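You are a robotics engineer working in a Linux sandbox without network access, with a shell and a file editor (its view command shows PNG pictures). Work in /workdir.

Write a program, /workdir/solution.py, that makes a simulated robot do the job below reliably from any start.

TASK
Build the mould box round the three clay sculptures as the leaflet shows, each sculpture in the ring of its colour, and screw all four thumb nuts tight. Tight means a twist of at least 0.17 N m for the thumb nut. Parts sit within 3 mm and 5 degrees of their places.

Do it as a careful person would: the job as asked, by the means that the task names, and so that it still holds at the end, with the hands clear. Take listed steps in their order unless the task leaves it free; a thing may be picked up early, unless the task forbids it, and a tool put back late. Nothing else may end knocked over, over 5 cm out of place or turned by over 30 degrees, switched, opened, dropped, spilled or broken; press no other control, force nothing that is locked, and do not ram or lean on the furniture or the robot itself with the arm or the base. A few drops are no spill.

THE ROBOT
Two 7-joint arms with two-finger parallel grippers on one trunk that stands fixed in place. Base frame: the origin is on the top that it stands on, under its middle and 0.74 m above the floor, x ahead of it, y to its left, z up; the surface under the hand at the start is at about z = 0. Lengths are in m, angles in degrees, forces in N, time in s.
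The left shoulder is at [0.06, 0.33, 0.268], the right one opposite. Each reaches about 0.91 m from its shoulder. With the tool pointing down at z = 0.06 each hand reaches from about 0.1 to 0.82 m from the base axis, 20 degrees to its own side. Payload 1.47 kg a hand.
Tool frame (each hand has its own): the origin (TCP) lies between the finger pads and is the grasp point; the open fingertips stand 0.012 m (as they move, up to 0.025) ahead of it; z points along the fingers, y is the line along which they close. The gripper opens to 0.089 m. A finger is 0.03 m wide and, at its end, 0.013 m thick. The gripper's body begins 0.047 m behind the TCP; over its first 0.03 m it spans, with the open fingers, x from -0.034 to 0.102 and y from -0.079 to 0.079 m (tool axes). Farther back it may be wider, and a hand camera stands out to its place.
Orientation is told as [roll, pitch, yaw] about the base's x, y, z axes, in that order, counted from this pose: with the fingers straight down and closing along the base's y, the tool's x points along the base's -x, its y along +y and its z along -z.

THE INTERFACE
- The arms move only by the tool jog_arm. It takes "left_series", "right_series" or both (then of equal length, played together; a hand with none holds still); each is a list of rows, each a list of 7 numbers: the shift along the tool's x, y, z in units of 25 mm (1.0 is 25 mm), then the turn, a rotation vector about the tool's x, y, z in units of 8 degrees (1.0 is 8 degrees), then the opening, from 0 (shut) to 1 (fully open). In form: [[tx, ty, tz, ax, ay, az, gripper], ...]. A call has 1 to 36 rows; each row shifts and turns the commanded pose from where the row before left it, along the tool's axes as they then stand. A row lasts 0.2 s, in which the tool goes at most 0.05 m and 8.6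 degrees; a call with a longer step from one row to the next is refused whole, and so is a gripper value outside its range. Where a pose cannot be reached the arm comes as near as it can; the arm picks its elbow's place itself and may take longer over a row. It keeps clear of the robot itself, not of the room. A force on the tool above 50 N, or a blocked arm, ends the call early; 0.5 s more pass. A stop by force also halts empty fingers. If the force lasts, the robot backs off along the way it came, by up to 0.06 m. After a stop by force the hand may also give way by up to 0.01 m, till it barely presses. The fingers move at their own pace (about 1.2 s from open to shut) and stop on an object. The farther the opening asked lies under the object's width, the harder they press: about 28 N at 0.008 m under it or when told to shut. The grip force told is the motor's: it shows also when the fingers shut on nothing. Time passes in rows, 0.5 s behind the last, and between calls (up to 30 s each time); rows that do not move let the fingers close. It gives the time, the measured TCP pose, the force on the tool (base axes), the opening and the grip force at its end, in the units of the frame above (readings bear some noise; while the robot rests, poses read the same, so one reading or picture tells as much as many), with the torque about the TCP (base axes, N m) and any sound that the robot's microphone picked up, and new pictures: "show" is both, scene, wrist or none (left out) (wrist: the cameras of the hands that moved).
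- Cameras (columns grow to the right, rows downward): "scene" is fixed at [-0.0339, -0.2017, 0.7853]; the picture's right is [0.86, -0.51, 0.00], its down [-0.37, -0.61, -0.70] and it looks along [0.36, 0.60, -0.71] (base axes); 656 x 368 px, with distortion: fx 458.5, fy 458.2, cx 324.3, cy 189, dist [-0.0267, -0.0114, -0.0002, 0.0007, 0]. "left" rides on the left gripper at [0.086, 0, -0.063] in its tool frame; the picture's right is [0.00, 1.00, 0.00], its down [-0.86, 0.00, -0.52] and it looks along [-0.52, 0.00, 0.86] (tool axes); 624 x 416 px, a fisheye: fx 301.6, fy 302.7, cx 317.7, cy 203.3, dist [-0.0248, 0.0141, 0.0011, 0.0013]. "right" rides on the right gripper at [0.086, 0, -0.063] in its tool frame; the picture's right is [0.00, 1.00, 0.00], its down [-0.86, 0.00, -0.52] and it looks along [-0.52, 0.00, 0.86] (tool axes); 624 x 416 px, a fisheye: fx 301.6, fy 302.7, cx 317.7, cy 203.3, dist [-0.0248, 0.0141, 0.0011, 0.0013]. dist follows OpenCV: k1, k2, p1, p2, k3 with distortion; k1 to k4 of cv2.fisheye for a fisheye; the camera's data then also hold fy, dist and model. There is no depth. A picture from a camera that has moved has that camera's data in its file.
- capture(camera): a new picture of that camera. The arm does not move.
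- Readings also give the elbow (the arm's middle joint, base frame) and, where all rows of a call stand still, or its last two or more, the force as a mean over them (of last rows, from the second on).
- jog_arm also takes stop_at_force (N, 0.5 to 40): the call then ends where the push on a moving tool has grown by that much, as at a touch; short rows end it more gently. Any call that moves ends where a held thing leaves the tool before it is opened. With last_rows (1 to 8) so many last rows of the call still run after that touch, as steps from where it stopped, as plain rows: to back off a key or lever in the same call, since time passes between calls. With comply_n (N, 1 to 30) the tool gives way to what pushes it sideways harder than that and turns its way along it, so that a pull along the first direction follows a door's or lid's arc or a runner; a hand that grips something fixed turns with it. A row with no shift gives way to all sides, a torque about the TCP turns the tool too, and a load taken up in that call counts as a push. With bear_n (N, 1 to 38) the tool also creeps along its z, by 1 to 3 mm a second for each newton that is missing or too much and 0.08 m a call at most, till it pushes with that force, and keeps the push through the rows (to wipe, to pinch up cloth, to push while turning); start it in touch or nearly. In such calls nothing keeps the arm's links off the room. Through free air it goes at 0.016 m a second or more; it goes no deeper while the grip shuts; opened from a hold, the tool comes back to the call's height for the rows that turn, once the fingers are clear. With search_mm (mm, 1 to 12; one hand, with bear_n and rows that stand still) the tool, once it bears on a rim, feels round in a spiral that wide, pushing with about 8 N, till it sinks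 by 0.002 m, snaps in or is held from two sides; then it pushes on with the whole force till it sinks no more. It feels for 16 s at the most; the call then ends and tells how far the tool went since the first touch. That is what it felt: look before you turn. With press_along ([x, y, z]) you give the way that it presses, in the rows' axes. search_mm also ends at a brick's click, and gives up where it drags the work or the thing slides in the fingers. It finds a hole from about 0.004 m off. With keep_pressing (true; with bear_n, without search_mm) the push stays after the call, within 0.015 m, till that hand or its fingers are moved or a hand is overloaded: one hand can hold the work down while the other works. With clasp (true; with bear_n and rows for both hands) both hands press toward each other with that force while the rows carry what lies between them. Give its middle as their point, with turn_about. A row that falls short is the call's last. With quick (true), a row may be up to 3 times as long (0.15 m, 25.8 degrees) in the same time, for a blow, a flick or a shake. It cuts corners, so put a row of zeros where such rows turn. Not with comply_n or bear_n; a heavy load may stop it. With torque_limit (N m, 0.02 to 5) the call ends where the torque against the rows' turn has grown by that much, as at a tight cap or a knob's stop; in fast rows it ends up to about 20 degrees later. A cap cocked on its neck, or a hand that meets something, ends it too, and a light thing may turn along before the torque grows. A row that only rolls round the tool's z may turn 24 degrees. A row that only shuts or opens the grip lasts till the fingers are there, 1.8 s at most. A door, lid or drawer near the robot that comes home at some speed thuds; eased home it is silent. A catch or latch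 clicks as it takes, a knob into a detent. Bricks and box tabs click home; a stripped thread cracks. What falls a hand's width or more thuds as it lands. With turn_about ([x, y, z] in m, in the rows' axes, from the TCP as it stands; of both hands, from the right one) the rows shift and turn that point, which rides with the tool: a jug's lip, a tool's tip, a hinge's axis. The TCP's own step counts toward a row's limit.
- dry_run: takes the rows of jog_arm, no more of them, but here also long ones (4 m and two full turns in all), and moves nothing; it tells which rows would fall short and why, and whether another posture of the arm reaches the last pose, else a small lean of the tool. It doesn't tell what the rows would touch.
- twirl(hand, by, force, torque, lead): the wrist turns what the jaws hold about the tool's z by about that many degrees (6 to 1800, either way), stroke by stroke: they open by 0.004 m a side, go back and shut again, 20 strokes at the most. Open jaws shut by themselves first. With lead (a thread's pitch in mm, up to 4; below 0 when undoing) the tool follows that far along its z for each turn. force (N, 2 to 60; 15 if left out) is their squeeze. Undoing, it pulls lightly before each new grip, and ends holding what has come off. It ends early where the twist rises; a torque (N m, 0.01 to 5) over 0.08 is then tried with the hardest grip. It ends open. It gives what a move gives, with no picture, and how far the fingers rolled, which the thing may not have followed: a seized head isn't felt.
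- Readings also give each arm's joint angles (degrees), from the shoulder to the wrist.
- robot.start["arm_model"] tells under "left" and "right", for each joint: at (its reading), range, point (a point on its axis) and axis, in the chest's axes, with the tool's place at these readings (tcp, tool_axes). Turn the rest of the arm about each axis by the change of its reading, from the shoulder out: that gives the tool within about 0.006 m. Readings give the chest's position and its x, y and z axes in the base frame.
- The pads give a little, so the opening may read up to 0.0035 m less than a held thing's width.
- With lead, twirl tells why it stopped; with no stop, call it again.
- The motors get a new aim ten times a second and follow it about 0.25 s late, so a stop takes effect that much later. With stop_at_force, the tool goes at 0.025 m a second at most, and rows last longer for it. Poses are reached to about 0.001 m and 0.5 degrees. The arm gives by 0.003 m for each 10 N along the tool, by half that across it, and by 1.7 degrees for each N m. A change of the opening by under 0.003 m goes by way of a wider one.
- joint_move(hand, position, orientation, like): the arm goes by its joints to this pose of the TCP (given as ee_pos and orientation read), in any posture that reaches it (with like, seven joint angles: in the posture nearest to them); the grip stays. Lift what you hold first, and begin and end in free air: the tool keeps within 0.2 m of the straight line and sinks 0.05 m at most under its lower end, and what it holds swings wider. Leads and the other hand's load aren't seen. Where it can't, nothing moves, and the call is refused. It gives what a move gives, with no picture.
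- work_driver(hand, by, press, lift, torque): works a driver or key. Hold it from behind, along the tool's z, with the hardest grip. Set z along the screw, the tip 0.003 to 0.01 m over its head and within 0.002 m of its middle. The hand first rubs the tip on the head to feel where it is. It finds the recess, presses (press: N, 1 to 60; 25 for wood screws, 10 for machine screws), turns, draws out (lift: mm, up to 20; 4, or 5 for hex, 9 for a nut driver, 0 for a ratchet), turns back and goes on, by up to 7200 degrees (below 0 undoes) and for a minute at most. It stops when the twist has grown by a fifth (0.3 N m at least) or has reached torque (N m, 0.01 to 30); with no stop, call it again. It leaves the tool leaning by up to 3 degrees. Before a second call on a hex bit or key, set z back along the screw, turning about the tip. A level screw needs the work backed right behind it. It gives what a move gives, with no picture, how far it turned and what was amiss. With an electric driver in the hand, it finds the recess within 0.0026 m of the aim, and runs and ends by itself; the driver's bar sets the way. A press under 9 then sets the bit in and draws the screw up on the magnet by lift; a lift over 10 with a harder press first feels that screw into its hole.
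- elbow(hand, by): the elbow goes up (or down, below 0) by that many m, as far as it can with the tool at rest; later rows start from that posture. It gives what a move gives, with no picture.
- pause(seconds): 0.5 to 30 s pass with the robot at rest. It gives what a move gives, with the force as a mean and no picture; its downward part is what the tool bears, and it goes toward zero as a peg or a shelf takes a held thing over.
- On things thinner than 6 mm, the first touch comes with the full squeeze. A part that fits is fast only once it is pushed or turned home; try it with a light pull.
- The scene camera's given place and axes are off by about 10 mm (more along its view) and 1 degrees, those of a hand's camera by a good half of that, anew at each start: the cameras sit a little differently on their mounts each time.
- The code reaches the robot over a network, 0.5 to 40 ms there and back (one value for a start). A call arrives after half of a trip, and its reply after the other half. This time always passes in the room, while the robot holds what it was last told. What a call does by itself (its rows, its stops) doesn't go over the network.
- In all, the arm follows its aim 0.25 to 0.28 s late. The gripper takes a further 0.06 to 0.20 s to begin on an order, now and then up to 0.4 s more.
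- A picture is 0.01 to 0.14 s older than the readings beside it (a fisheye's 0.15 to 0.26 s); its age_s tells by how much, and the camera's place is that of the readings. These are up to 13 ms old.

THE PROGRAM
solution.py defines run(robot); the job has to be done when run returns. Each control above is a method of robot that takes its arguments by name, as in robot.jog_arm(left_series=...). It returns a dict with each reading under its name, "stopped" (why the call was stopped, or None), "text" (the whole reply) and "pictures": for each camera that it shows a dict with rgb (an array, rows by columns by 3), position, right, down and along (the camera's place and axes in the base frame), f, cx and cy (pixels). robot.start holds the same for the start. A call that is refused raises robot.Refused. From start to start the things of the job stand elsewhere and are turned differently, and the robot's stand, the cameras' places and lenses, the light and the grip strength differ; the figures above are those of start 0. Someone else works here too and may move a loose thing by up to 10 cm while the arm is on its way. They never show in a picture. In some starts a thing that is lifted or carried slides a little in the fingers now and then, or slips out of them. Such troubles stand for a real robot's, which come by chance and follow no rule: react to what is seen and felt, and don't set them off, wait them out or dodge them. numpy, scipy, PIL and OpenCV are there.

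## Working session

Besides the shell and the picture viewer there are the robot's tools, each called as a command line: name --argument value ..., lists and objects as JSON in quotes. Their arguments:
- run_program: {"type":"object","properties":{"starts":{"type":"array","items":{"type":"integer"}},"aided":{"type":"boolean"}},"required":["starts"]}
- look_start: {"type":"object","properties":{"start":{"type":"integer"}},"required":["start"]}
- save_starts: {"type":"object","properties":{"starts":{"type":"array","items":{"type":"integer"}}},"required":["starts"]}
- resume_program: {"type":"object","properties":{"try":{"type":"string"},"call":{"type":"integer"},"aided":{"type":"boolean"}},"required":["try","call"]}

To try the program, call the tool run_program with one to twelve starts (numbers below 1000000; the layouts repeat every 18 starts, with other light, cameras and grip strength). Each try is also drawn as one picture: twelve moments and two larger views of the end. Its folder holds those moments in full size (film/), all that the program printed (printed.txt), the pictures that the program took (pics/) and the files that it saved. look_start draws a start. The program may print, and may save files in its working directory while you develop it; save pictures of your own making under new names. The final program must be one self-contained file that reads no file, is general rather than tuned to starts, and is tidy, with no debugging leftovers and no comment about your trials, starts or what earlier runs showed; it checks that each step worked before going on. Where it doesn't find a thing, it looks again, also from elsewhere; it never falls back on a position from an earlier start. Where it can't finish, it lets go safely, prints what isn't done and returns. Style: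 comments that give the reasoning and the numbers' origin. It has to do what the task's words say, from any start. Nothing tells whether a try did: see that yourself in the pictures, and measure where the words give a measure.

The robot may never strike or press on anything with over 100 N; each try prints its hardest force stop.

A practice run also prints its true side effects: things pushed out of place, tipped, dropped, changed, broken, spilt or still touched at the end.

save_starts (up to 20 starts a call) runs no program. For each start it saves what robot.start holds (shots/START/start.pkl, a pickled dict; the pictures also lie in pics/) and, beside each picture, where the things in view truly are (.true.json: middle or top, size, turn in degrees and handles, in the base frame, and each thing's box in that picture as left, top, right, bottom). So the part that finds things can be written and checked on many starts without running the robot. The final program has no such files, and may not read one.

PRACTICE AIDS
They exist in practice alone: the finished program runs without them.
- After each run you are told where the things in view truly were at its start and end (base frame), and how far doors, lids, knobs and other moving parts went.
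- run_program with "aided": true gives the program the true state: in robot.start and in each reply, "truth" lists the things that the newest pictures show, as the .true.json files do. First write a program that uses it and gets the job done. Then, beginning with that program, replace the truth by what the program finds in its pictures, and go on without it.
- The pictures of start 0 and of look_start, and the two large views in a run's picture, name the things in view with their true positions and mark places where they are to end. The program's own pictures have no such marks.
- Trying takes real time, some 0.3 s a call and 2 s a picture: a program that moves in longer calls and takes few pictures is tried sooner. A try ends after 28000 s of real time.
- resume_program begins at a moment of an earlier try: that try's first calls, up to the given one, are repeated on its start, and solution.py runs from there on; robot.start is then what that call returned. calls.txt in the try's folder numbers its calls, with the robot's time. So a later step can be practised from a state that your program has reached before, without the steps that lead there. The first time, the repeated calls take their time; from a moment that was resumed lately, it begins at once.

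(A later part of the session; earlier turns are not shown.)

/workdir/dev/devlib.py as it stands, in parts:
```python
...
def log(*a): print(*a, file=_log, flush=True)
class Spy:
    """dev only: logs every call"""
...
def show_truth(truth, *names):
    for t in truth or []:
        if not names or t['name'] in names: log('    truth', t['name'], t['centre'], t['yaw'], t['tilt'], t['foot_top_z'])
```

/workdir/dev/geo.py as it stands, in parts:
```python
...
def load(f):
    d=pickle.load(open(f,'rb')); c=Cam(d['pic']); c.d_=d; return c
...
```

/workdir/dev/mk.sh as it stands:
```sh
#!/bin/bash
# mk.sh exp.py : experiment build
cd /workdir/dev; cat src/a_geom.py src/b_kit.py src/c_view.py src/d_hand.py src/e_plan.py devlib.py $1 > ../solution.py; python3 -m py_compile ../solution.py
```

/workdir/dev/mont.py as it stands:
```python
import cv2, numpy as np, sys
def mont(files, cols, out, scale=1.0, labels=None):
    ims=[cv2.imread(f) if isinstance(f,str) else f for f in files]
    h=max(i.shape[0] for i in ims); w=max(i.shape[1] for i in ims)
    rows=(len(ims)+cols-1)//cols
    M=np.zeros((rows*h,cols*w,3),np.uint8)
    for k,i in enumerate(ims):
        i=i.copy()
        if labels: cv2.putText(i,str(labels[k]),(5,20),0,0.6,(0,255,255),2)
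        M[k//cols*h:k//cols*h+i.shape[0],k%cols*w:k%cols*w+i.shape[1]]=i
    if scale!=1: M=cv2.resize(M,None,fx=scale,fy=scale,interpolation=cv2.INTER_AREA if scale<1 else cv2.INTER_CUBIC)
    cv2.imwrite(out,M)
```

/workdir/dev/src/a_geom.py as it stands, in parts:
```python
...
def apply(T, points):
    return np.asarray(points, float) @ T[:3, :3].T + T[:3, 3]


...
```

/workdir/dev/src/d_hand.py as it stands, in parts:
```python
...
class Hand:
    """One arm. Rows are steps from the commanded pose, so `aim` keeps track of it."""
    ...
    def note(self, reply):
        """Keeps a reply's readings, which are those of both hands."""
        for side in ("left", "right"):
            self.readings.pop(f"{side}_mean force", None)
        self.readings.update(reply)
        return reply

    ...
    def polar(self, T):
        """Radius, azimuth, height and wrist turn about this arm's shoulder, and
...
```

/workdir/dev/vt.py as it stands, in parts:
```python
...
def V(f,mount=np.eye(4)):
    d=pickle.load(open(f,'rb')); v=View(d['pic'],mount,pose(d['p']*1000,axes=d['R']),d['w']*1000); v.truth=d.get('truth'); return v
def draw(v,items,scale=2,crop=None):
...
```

run_program --starts '[12]' --aided true

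```text
start 12: the program ran to its end; ended at 350 s after 184 calls; force stops 0; side effects: none; picture: runs/011_start12/film.png
truly, at the start (base frame, m): mould box base middle [0.326, 0.427, 0.057], turned -97.0 degrees; clay cottage middle [0.187, 0.294, 0.028], turned -79.0 degrees; clay pumpkin middle [0.097, 0.211, 0.017], turned -91.0 degrees; clay acorn middle [0.203, 0.096, 0.019], turned -104.0 degrees; corner post middle [0.428, 0.269, 0.048], turned -90.0 degrees; corner post middle [0.427, 0.217, 0.048], turned -90.0 degrees; corner post middle [0.427, 0.165, 0.048], turned -90.0 degrees; corner post middle [0.427, 0.113, 0.048], turned -90.0 degrees; short wall middle [0.113, 0.639, 0.045], turned -66.0 degrees; short wall middle [0.151, 0.656, 0.045], turned -66.0 degrees; long wall middle [0.189, 0.673, 0.045], turned -66.0 degrees; long wall middle [0.227, 0.691, 0.045], turned -66.0 degrees; clamp frame middle [0.386, 0.735, 0.018], turned -82.0 degrees; pouring funnel middle [0.297, 0.227, 0.039], turned -90.0 degrees; depth pin middle [0.297, 0.147, 0.031], turned -90.0 degrees; thumb nut middle [0.365, 0.276, 0.015], turned -90.0 degrees
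truly, at the end (base frame, m): mould box base middle [0.321, 0.425, 0.057], turned -96.0 degrees; clay cottage middle [0.327, 0.463, 0.042], turned -170.0 degrees; clay pumpkin middle [0.3, 0.412, 0.031], turned -35.0 degrees; clay acorn middle [0.339, 0.382, 0.033], turned -65.0 degrees; corner post middle [0.426, 0.27, 0.048], turned -90.0 degrees; corner post middle [0.427, 0.218, 0.048], turned -90.0 degrees; corner post middle [0.426, 0.166, 0.048], turned -90.0 degrees; corner post middle [0.426, 0.114, 0.048], turned -90.0 degrees; short wall middle [0.112, 0.64, 0.045], turned -63.0 degrees; short wall middle [0.15, 0.66, 0.045], turned -62.0 degrees; long wall middle [0.187, 0.68, 0.045], turned -62.0 degrees; long wall middle [0.224, 0.699, 0.045], turned -62.0 degrees; clamp frame middle [0.386, 0.735, 0.018], turned -82.0 degrees; pouring funnel middle [0.297, 0.228, 0.039], turned -100.0 degrees; depth pin middle [0.296, 0.147, 0.031], turned -92.0 degrees; thumb nut middle [0.363, 0.277, 0.015], turned -92.0 degrees
```

```bash
cd /workdir; grep -E "^(PLAN|DEPTH|SETBACK|want)|truth|search" runs/011_start12/log.txt | sed -E "s/T\[[^]]*\]//; s/jog_a //" | cut -c1-260 | grep -v "truth corner\|truth short"; cd dev; python3 - <<'EOF'
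from vt import *
d='../runs/011_start12/'
ims=[]
for suf in ('side','under'):
  for n in ['acorn','pumpkin','cottage','thumb nut','funnel','depth pin','corner post','short wall']:
    try: v=V(d+n+suf+'.pkl')
    except FileNotFoundError: continue
    T=pickle.load(open(d+n+suf+'.pkl','rb'))['part']; h={'corner post':15,'short wall':15}.get(n,22)
    ims.append(draw(v,[],3,(apply(T,(0,0,h)),62)))
mont(ims,4,'../v/a.png',1)
EOF
```

```text
PLAN acorn 9.63073273767494 [ 274.37  -58.56   27.82 -180.44    0.      0.      0.  ] [ 287.65   10.52   41.82 -212.52    0.      0.      0.  ] True
  #20 40s L3 bear_n=6 search=4 press_=[-0.0034906514152237317, -0.0, 0.9999939076577902] p[342.9 382.5  42.7] o[  0.1  -0.1 158.1] F[-1.1 -1.   3. ]  w27.5 g27.6 STOP stopped in row 3 (left hand): it sank and bears again, or is held from two sides {'the left t
DEPTH acorn [-0.08 -0.15  0.  ] 1
    truth clay acorn [0.342, 0.383, 0.033] -66.0 0 [0.014, 0.051]
want [342.72 382.63  14.  ]
PLAN pumpkin 19.451532177909606 [ 132.95  -72.9    32.85 -183.1     1.22   22.47    0.  ] [ 264.43   17.7    46.85 -219.7    14.37   17.31    0.  ] True
DEPTH pumpkin [-0.09 -0.49  0.1 ] 0
    truth clay pumpkin [0.304, 0.413, 0.031] -36.0 0 [0.014, 0.047]
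want [304.2  413.56  14.  ]
PLAN cottage 13.548757601083453 [ 134.53  -15.64   42.14 -168.36   -3.03   14.69    0.  ] [ 302.69   25.84   56.14 -302.84   12.6    -8.13    0.  ] True
  #63 104s L3 bear_n=6 search=4 press_=[0.26218917864086466, -0.005052791461780337, 0.965003266264976] p[330.4 460.8  58.6] o[  0.1 -15.8  82.9] F[-0.6  0.1  4.1]  w50.7 g27.3 STOP stopped in row 3 (left hand): it sank and bears again, or is held from two side
  #65 122s L3 bear_n=6 search=4 press_=[0.2722802470405743, -0.0016793863582844348, 0.962216527987845] p[329.  460.5  58.4] o[  0.  -14.6  84.1] F[-0.3  0.3  4.8]  w50.7 g27.2  {'the left tool went since the first touch': [-0.0016, -0.0003, -0.0002]}
  #67 140s L3 bear_n=6 search=4 press_=[0.2537579445848056, 2.7755575615628914e-17, 0.967267752775877] p[325.8 460.3  57.5] o[  1.1 -14.3  84.5] F[-0.   0.1  5. ]  w50.7 g26.9  {'the left tool went since the first touch': [-0.0032, -0.0003, -0.0007]}
DEPTH cottage [-6.28 -1.5   1.7 ] 2
    truth clay cottage [0.327, 0.463, 0.042] -170.0 0 [0.014, 0.071]
want [332.62 464.47  14.  ]
PLAN thumb nut 15.621319783616435 [ 304.97  -10.49   37.19 -154.51    6.45  -13.54    0.  ] [ 304.97  -10.49   37.19 -154.51    6.45  -13.54    0.  ] True
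DEPTH thumb nut [-0.3 -0.1  0. ] 0
    truth thumb nut [0.365, 0.276, 0.015] -93.0 0 [0.008, 0.022]
want [365. 276.   8.]
PLAN funnel 0.14441741112664375 [ 258.55  -23.5    74.89 -186.5     0.      0.      0.  ] [ 258.55  -23.5    74.89 -186.5     0.      0.      0.  ] True
  #111 202s L3 bear_n=6 search=4 press_=[-0.019197442399689672, 0.0017450067230367237, 0.9998141893156183] p[294.2 229.2  64.6] o[  0.    1.  150.3] F[-0.2  0.3  4. ]  w36.5 g28.1 STOP stopped in row 3 (left hand): it sank and bears again, or is held from two 
DEPTH funnel [-3.8  2.2 -4.2] 1
    truth pouring funnel [0.295, 0.227, 0.039] -99.0 0 [0.012, 0.066]
want [297. 227.  12.]
PLAN depth pin 0.1627323870204912 [ 299.57  -37.68   57.99 -187.32    0.      0.      0.  ] [ 299.57  -37.68   57.99 -187.32    0.      0.      0.  ] True
DEPTH depth pin [-0.6  0.1  0.2] 0
    truth depth pin [0.295, 0.147, 0.031] -92.0 0 [0.012, 0.05]
want [297. 147.  12.]
PLAN corner post 1.7905676319552906 [ 373.14   -9.42   82.96 -260.58    0.      0.      0.  ] [ 373.14   -9.42   82.96 -260.58    0.      0.      0.  ] True
DEPTH corner post [-0.8 -0.1 -0.1] 0
want [428. 269.   8.]
PLAN short wall 0.7500851654323177 [ 313.43   80.25   87.61 -146.25    0.      0.      0.  ] [ 313.43   80.25   87.61 -146.25    0.      0.      0.  ] True
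  #177 311s L3 bear_n=6 search=4 press_=[0.003490651415223733, 0.001745317732760636, 0.9999923845803576] p[113.2 640.   91.4] o[  0.2  -0.3 -64.8] F[ 0.2 -0.5  5.5]  w5.3 g26.5  {'the left tool went since the first touch': [-0.0001, 0.0001, -0.0006]}
  #179 329s L3 bear_n=6 search=4 press_=[0.0052359638314195805, -0.006981164600572741, 0.99996192328687] p[113.2 640.5  90.7] o[ -0.3  -0.4 -61.9] F[ 0.3 -0.4  5.7]  w5.3 g26.6  {'the left tool went since the first touch': [0.0002, 0.0008, -0.0005]}
  #181 346s L3 bear_n=6 search=4 press_=[0.005235963831419579, -0.0017453044413689102, 0.9999847691815923] p[112.7 641.   90.2] o[  0.   -0.4 -62.7] F[ 0.1 -0.7  5.5]  w4.9 g25.8  {'the left tool went since the first touch': [-0.0002, 0.0003, -0.0005]}
DEPTH short wall [-0.3  1.7  2.6] 2
want [113. 639.   5.]
```

View /workdir/v/a.png

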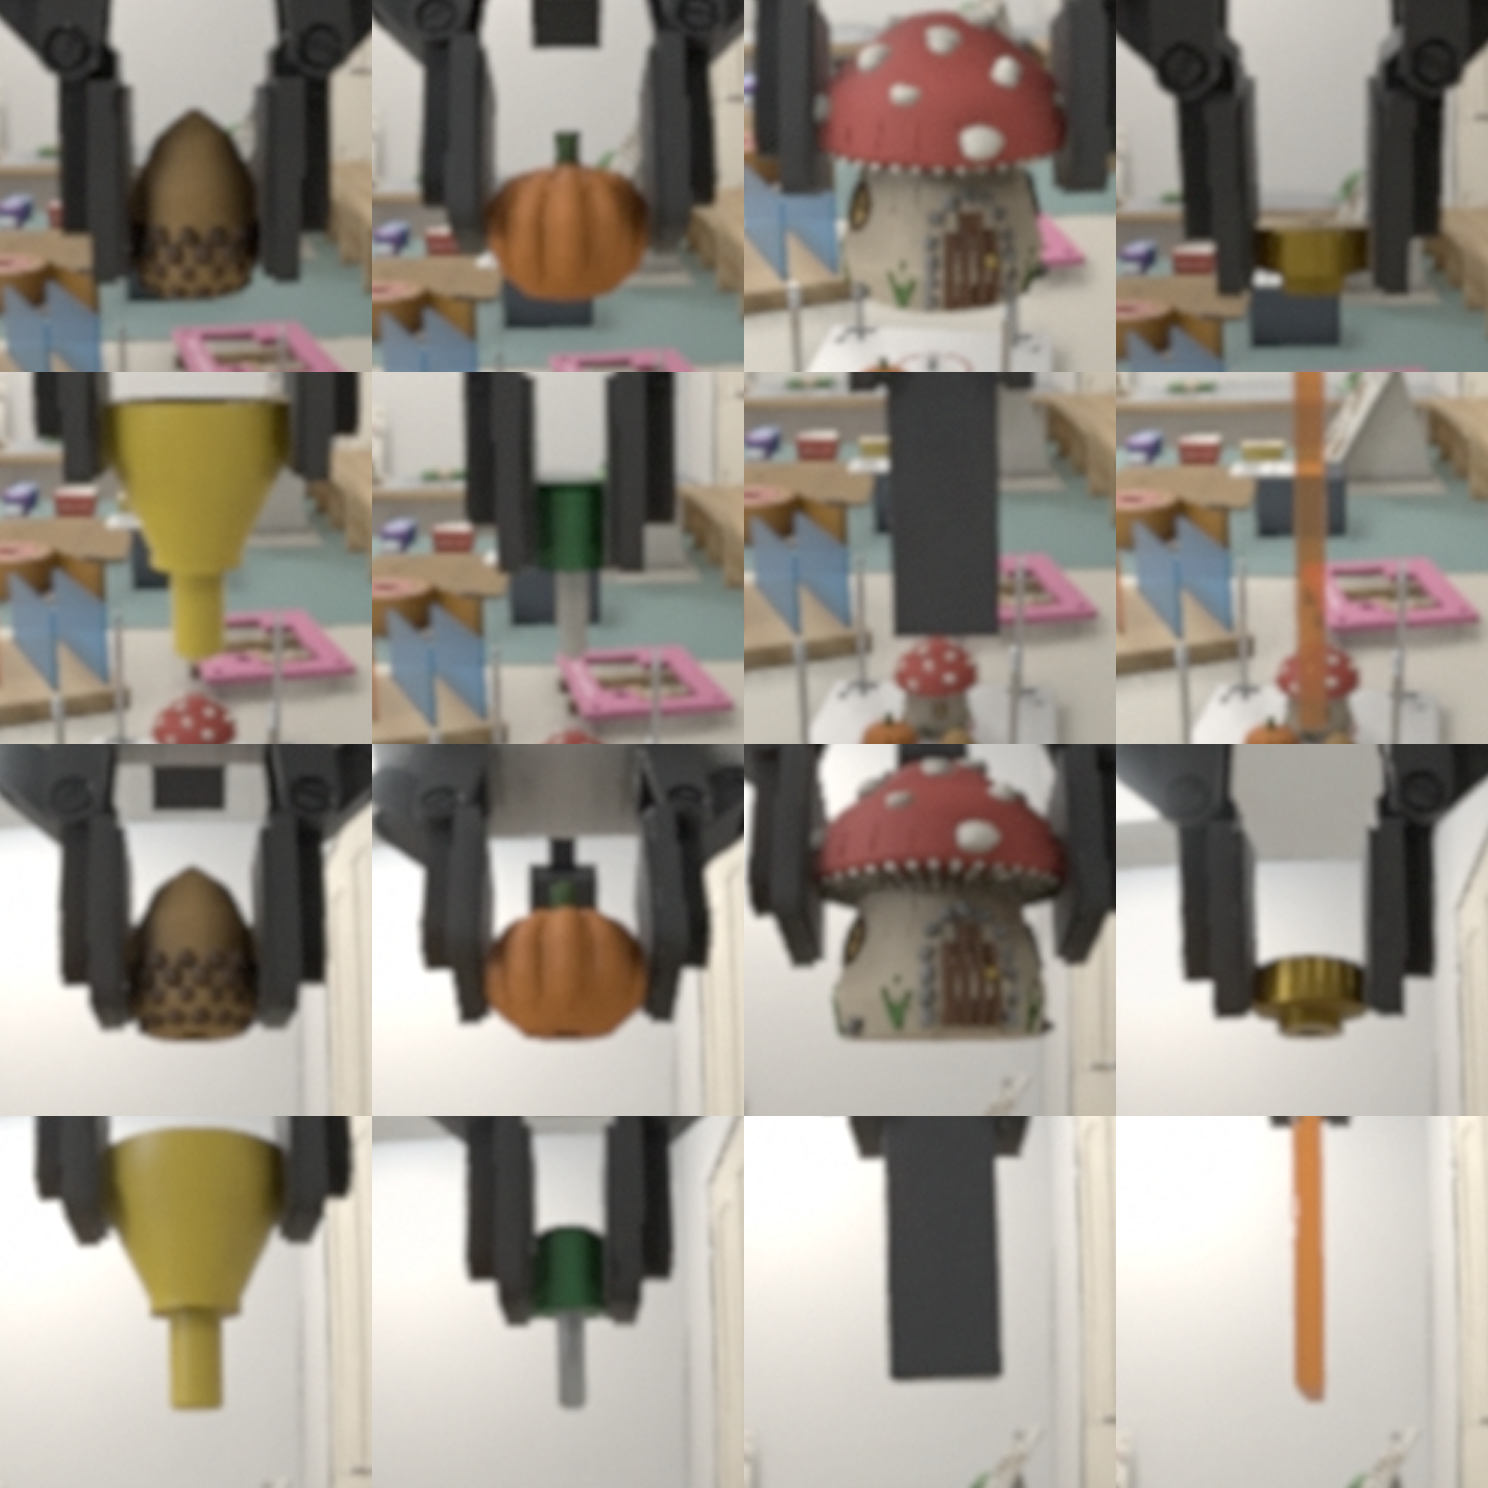

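```bash
cd /workdir; f(){ sed -E "s/jog_a //; s/press_=\[[^]]*\]//" | cut -c1-$1; }; for n in cottage funnel "short wall"; do awk "/^PLAN $n/,/^DEPTH/" runs/011_start12/log.txt | grep -v "capture" | f 170 | sed -n '4,18p'; echo; done; cd dev; python3 - <<'EOF'
from vt import *
d='../runs/011_start12/'
for n,tn in (('acorn','clay acorn'),('pumpkin','clay pumpkin'),('cottage','clay cottage'),('funnel','pouring funnel'),('short wall','short wall'),('corner post','corner post')):
  for suf in ('side','under','held'):
    D=pickle.load(open(d+n+suf+'.pkl','rb'))
    t=max([t for t in D['truth'] if t['name']==tn],key=lambda t:t['centre'][2]); print(n,suf,t['centre'],t['foot_top_z'],t['tilt'],D['part'][:3,3] if 'part' in D else D['p']*1000)
EOF
```

```text
  #50 80s L7 stop_a=6 p[189.7 293.7  41.7] o[  0.1 -15.3 176.1] F[ 0.1 -0.2  0.1] T[ 0.   -0.03  0.  ] w66.7 g0.0  
  #51 81s L1 p[189.7 293.6  41.8] o[  0.1 -15.3 176.1] F[-0.  -0.1  0.3] T[-0.04  0.03  0.  ] w50.7 g26.7  
  #52 82s L3 p[189.5 294.   63.1] o[  0.1 -15.2 176.1] F[-0.7  0.8 -1.5] T[-0.02  0.    0.01] w50.7 g27.3  
  #53 87s L19 p[332.9 133.2 243.2] o[  0.  -15.5 -89.9] F[ 0.2 -0.2 -0.6] T[-0.01  0.02  0.  ] w50.7 g28.0  
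  #55 88s L6 p[332.1 133.3 319.3] o[  0.  -15.3 -89.8] F[-0.4  0.2 -0.2] T[0.04 0.03 0.  ] w50.7 g27.6  
  #57 95s L30 p[332.1 462.7  84.7] o[  0.2 -15.2  83.3] F[ 0.2 -0.  -0.8] T[ 0.01 -0.02  0.  ] w50.7 g27.2  
  #59 96s L3 p[331.6 462.8  69.5] o[  0.2 -15.2  83.3] F[ 0.8 -0.2 -0.2] T[-0.01  0.01 -0.02] w50.7 g27.0  
  #60 97s L2 p[333.2 461.2  70.3] o[  0.2 -15.3  83.3] F[ 0.3  0.6 -0.8] T[-0.01  0.01 -0.01] w50.7 g27.5  
  #61 98s L2 p[332.2 462.1  69.5] o[  0.2 -15.2  83.3] F[-0.2  0.6 -1.3] T[ 0.02 -0.01  0.04] w50.7 g27.0  
  #62 99s L7 stop_a=6 p[332.2 462.5  67.6] o[  0.3 -15.2  83.3] F[0.7 0.5 0.1] T[0.01 0.   0.  ] w50.7 g26.8 STOP stopped in row 3 (left hand): force 
  #63 104s L3 bear_n=6 search=4  p[330.4 460.8  58.6] o[  0.1 -15.8  82.9] F[-0.6  0.1  4.1] T[ 0.02  0.02 -0.06] w50.7 g27.3 STOP stopped in row 3 (left hand): it sank a
  #64 105s L4 stop_a=6 p[330.4 460.9  58.6] o[  0.1 -15.8  82.9] F[-0.1  0.5  1. ] T[0.02 0.03 0.02] w50.7 g27.3 STOP stopped in row 2 (left hand): force 
  #65 122s L3 bear_n=6 search=4  p[329.  460.5  58.4] o[  0.  -14.6  84.1] F[-0.3  0.3  4.8] T[-0.04  0.11  0.03] w50.7 g27.2  {'the left tool went since the first touch'
  #66 123s L4 stop_a=6 p[329.  460.5  58.4] o[  0.  -14.7  84.1] F[-0.1 -0.4  0. ] T[ 0.03 -0.03 -0.01] w50.7 g27.6 STOP stopped in row 2 (left hand): force 
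  #67 140s L3 bear_n=6 search=4  p[325.8 460.3  57.5] o[  1.1 -14.3  84.5] F[-0.   0.1  5. ] T[0.02 0.11 0.01] w50.7 g26.9  {'the left tool went since the first touch': [

  #97 177s L7 stop_a=6 p[296.9 226.7  74.8] o[  0.2  -0.1 150. ] F[-0.2  1.   0.4] T[-0.01 -0.02 -0.02] w56.2 g0.0  
  #98 178s L1 p[296.8 226.8  74.8] o[  0.   -0.1 150. ] F[ 0.3 -0.1  0.2] T[ 0.04 -0.01  0.01] w38.3 g27.8  
  #99 180s L3 p[296.6 228.3  95.4] o[  0.1   0.1 150. ] F[-0.6  0.   0. ] T[0.01 0.01 0.  ] w38.1 g27.8  
  #100 185s L22 p[329.8 129.9 272.4] o[  0.   -0.2 -90.1] F[ 0.   0.1 -0.1] T[ 0.02  0.02 -0.02] w38.1 g27.8  
  #102 186s L6 p[331.3 130.1 347. ] o[  0.   -0.2 -90.1] F[-0.2  0.   0.3] T[-0.02  0.05 -0.03] w38.1 g27.5  
  #104 191s L20 p[296.9 225.3 105.2] o[ -0.2   0.1 150.2] F[ 0.4 -0.6 -0.6] T[0.04 0.04 0.02] w38.1 g27.7  
  #106 192s L3 p[299.4 224.7  93.9] o[ -0.1   0.5 150.2] F[-1.1 -0.7 10.9] T[-0.06  0.04 -0.03] w36.5 g27.7  
  #107 193s L2 p[299.1 225.   93.8] o[  0.    0.8 150.2] F[-1.4  0.  18.6] T[-0.05  0.07  0.  ] w36.5 g28.1  
  #108 194s L2 p[297.9 227.1  92.3] o[ -0.2   1.1 150.4] F[-1.2  2.1 24.1] T[-0.01  0.01  0.05] w36.5 g27.7  
  #109 195s L2 p[296.  227.1  89.4] o[ -0.1   1.  150.3] F[-0.9  1.1 23.5] T[-0.09 -0.02  0.02] w36.5 g28.1  
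  #110 196s L7 stop_a=6 p[295.4 227.7  83.4] o[ -0.1   1.1 150.3] F[-0.6  0.4  0. ] T[0.01 0.01 0.  ] w36.5 g28.4 STOP stopped in row 4 (left hand): force 
  #111 202s L3 bear_n=6 search=4  p[294.2 229.2  64.6] o[  0.    1.  150.3] F[-0.2  0.3  4. ] T[-0.02  0.04  0.  ] w36.5 g28.1 STOP stopped in row 3 (left hand): it sank 
  #112 203s L4 stop_a=6 p[293.  229.   70.6] o[  0.1   0.7 150.2] F[-0.6  0.  -3.4] T[ 0.01  0.2  -0.02] w36.5 g27.0  
DEPTH funnel [-3.8  2.2 -4.2] 1

  #165 276s L7 stop_a=6 p[113.5 639.1  85.9] o[  0.1  -0.2 -66.2] F[ 0.2  0.3 -0.4] T[0.02 0.   0.02] w21.0 g0.0  
  #166 277s L2 p[113.1 639.4  87.7] o[  0.1  -0.1 -66.2] F[ 0.5 -0.3 -0.7] T[-0.01  0.01 -0.01] w21.0 g0.1  
  #167 278s L1 p[113.  639.3  87.6] o[  0.   -0.1 -66.1] F[-0.4 -0.4  0.1] T[-0.04  0.03  0.08] w5.0 g26.0  
  #168 279s L3 p[113.5 639.2 107.4] o[  0.2  -0.1 -66.2] F[ 0.  -0.5 -0.9] T[ 0.03 -0.03  0.01] w5.0 g26.1  
  #169 284s L22 p[328.1 130.  288.4] o[  0.   -0.2 -90.3] F[-0.1 -0.3 -0.5] T[-0.01  0.01 -0.02] w5.0 g26.6  
  #171 286s L6 p[328.6 131.3 363.6] o[  0.   -0.2 -90.3] F[-0.1  0.  -0.3] T[-0.03  0.    0.01] w5.0 g26.1  
  #173 291s L22 p[113.7 638.3 118.9] o[  0.   -0.1 -66.3] F[-0.1  0.3 -0.5] T[-0.04 -0.03  0.03] w5.0 g26.4  
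  #175 292s L3 p[113.1 639.  102.9] o[ -0.2  -0.1 -66.2] F[-0.7 -0.9 -1.1] T[-0.02  0.07  0.01] w5.0 g26.0  
  #176 293s L7 stop_a=6 p[113.4 639.7  91.9] o[ -0.1  -0.2 -66.3] F[-0.3 -1.1  1.4] T[-0.09  0.05  0.04] w5.3 g26.6 STOP stopped in row 6 (left hand): force 
  #177 311s L3 bear_n=6 search=4  p[113.2 640.   91.4] o[  0.2  -0.3 -64.8] F[ 0.2 -0.5  5.5] T[-0.05  0.01 -0.22] w5.3 g26.5  {'the left tool went since the first touch'
  #178 312s L4 stop_a=6 p[113.1 639.8  91.5] o[  0.4  -0.3 -65. ] F[0.1 0.9 0.3] T[ 0.02 -0.06 -0.11] w5.3 g25.7 STOP stopped in row 2 (left hand): force 
  #179 329s L3 bear_n=6 search=4  p[113.2 640.5  90.7] o[ -0.3  -0.4 -61.9] F[ 0.3 -0.4  5.7] T[-0.05  0.15 -0.28] w5.3 g26.6  {'the left tool went since the first touch'
  #180 330s L4 stop_a=6 p[112.9 640.2  90.7] o[  0.1  -0.3 -62.4] F[-0.3 -0.8  1.4] T[-0.1  -0.02  0.02] w4.6 g26.4 STOP stopped in row 2 (left hand): force 
  #181 346s L3 bear_n=6 search=4  p[112.7 641.   90.2] o[  0.   -0.4 -62.7] F[ 0.1 -0.7  5.5] T[-0.08  0.03  0.1 ] w4.9 g25.8  {'the left tool went since the first touch'
DEPTH short wall [-0.3  1.7  2.6] 2

acorn side [0.331, 0.129, 0.246] [0.227, 0.264] 0 [330.9  129.22 227.1 ]
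acorn under [0.331, 0.13, 0.322] [0.303, 0.34] 0 [331.2  130.22 303.2 ]
acorn held [0.344, 0.382, 0.063] [0.044, 0.081] 0 [344.9 381.7  72.7]
pumpkin side [0.33, 0.13, 0.249] [0.232, 0.266] 0 [329.94 129.69 232.49]
pumpkin under [0.331, 0.131, 0.324] [0.307, 0.341] 0 [330.74 130.59 307.29]
pumpkin held [0.305, 0.415, 0.06] [0.044, 0.077] 0 [312.8 412.1  76.3]
cottage side [0.333, 0.13, 0.23] [0.201, 0.258] 0 [332.62 130.33 201.41]
cottage under [0.332, 0.13, 0.306] [0.278, 0.334] 0 [331.82 130.58 277.5 ]
cottage held [0.333, 0.465, 0.07] [0.039, 0.1] 4 [332.1 462.7  84.7]
funnel side [0.33, 0.13, 0.237] [0.21, 0.264] 0 [329.53 129.86 209.6 ]
funnel under [0.331, 0.13, 0.311] [0.284, 0.338] 0 [331.03 130.06 284.2 ]
funnel held [0.297, 0.225, 0.07] [0.043, 0.097] 0 [296.9 225.3 105.2]
short wall side [0.328, 0.13, 0.241] [0.201, 0.281] 0 [327.98 129.58 205.8 ]
short wall under [0.329, 0.131, 0.317] [0.277, 0.356] 0 [328.48 130.88 281.  ]
short wall held [0.114, 0.638, 0.072] [0.032, 0.112] 0 [113.7 638.3 118.9]
corner post side [0.33, 0.129, 0.245] [0.205, 0.285] 1 [330.1  130.46 204.6 ]
corner post under [0.33, 0.127, 0.321] [0.281, 0.361] 1 [329.5  128.56 280.5 ]
corner post held [0.426, 0.271, 0.078] [0.038, 0.118] 1 [427.  270.2 113.1]
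```

```bash
cd /workdir/dev; cat > e5.py <<'EOF'
def run(robot):
    robot = Spy(robot); rd = dict(robot.start)
    rd.setdefault('arm_model', {'left': {'point': [[.06, .33, 0]]}})
    L = Hand(robot, 'left', rd); L.asked = 0
    def jog(rows, **k): return L.note(robot.jog_arm(left_series=[[float(x) for x in r] for r in rows], **k))
    def roll(a, g, step=23.9):
        n = int(np.ceil(abs(a) / step)); return [[0, 0, 0, 0, 0, a / n / 8, g]] * n
    O = 36 / 89
    tw = lambda: L.polar(L.pose)[3]
    log('twist', tw())
    jog([[0, 0, 1 / 25, 0, 0, 0, 0]] + roll(tw() + 320, 0) + [[0] * 7] * 2, torque_limit=0.12)
    def stroke(step, lim):
        back = -40 - tw()
        r = jog([[0, 0, 0, 0, 0, 0, O]] + roll(-back, O) + [[0, 0, 0.62 / 25, 0, 0, 0, O], [0] * 7])
        r = jog(roll(280, 0, step), torque_limit=lim)
        return r['stopped']
    for i in range(6):
        if stroke(23.9, 0.12): break
        show_truth(robot.capture(camera='left')['truth'], 'thumb nut', 'mould box base') if i in (0, 3, 5) else 0
    for i in range(4):
        if stroke(8, 0.1): break
    log('slow curve')
    jog([[0, 0, 0, 0, 0, 0, O]] + roll(-(-60 - tw()), O) + [[0] * 7])
    for i in range(26):
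        r = jog(roll(3 if i < 16 else 8, 0) + [[0] * 7] * 1)
    show_truth(robot.capture(camera='left')['truth'], 'thumb nut', 'mould box base')
    log('undo')
    jog([[0, 0, 0, 0, 0, 0, O], [0] * 7])
    for i in range(12):
        r = jog(roll(-3, 0) + [[0] * 7] * 1)
    show_truth(robot.capture(camera='left')['truth'], 'thumb nut', 'mould box base')
    L.note(robot.twirl(hand='left', by=360, force=20, torque=0.25, lead=0.8))
    jog([[0] * 7])
    log('undo after twirl')
    for i in range(8):
        r = jog(roll(-2, 0) + [[0] * 7] * 1)
EOF
./mk.sh e5.py; sed -n '217,220p' ../runs/010_start4/calls.txt
```

```text
217 420.6 s capture
218 421.9 s jog_arm
219 423.4 s jog_arm
220 486.9 s twirl
```

```bash
cd /workdir; ls; ls dev dev/src runs; wc -l dev/src/*.py dev/*.py; cat dev/mk.sh; cat dev/e5.py
```

```text
__pycache__
dev
pics
runs
shots
solution.py
start0
v
dev:
ba1.py
ba2.py
cal1.pkl
cal2.pkl
col.py
devlib.py
e1.py
e2.py
e3.py
e4.py
e5.py
geo.py
lib0.py
meas.py
mk.sh
mont.py
src
t1.py
t2.py
vt.py

dev/src:
a_geom.py
b_kit.py
c_view.py
d_hand.py
e_plan.py

runs:
002_start0
003_start0
004_start3
005_start3
006_start1
008_start1
009_start1
010_start12
010_start14
010_start4
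011_start12
  126 dev/src/a_geom.py
  188 dev/src/b_kit.py
  252 dev/src/c_view.py
  178 dev/src/d_hand.py
   67 dev/src/e_plan.py
   51 dev/ba1.py
   51 dev/ba2.py
   38 dev/col.py
   37 dev/devlib.py
   33 dev/e1.py
   32 dev/e2.py
  102 dev/e3.py
   58 dev/e4.py
   36 dev/e5.py
   41 dev/geo.py
   62 dev/lib0.py
   12 dev/meas.py
   12 dev/mont.py
   12 dev/t1.py
   24 dev/t2.py
   17 dev/vt.py
 1429 total
#!/bin/bash
# mk.sh exp.py : experiment build
cd /workdir/dev; cat src/a_geom.py src/b_kit.py src/c_view.py src/d_hand.py src/e_plan.py devlib.py $1 > ../solution.py; python3 -m py_compile ../solution.py
def run(robot):
    robot = Spy(robot); rd = dict(robot.start)
    rd.setdefault('arm_model', {'left': {'point': [[.06, .33, 0]]}})
    L = Hand(robot, 'left', rd); L.asked = 0
    def jog(rows, **k): return L.note(robot.jog_arm(left_series=[[float(x) for x in r] for r in rows], **k))
    def roll(a, g, step=23.9):
        n = int(np.ceil(abs(a) / step)); return [[0, 0, 0, 0, 0, a / n / 8, g]] * n
    O = 36 / 89
    tw = lambda: L.polar(L.pose)[3]
    log('twist', tw())
    jog([[0, 0, 1 / 25, 0, 0, 0, 0]] + roll(tw() + 320, 0) + [[0] * 7] * 2, torque_limit=0.12)
    def stroke(step, lim):
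        back = -40 - tw()
        r = jog([[0, 0, 0, 0, 0, 0, O]] + roll(-back, O) + [[0, 0, 0.62 / 25, 0, 0, 0, O], [0] * 7])
        r = jog(roll(280, 0, step), torque_limit=lim)
        return r['stopped']
    for i in range(6):
        if stroke(23.9, 0.12): break
        show_truth(robot.capture(camera='left')['truth'], 'thumb nut', 'mould box base') if i in (0, 3, 5) else 0
    for i in range(4):
        if stroke(8, 0.1): break
    log('slow curve')
    jog([[0, 0, 0, 0, 0, 0, O]] + roll(-(-60 - tw()), O) + [[0] * 7])
    for i in range(26):
        r = jog(roll(3 if i < 16 else 8, 0) + [[0] * 7] * 1)
    show_truth(robot.capture(camera='left')['truth'], 'thumb nut', 'mould box base')
    log('undo')
    jog([[0, 0, 0, 0, 0, 0, O], [0] * 7])
    for i in range(12):
        r = jog(roll(-3, 0) + [[0] * 7] * 1)
    show_truth(robot.capture(camera='left')['truth'], 'thumb nut', 'mould box base')
    L.note(robot.twirl(hand='left', by=360, force=20, torque=0.25, lead=0.8))
    jog([[0] * 7])
    log('undo after twirl')
    for i in range(8):
        r = jog(roll(-2, 0) + [[0] * 7] * 1)
```

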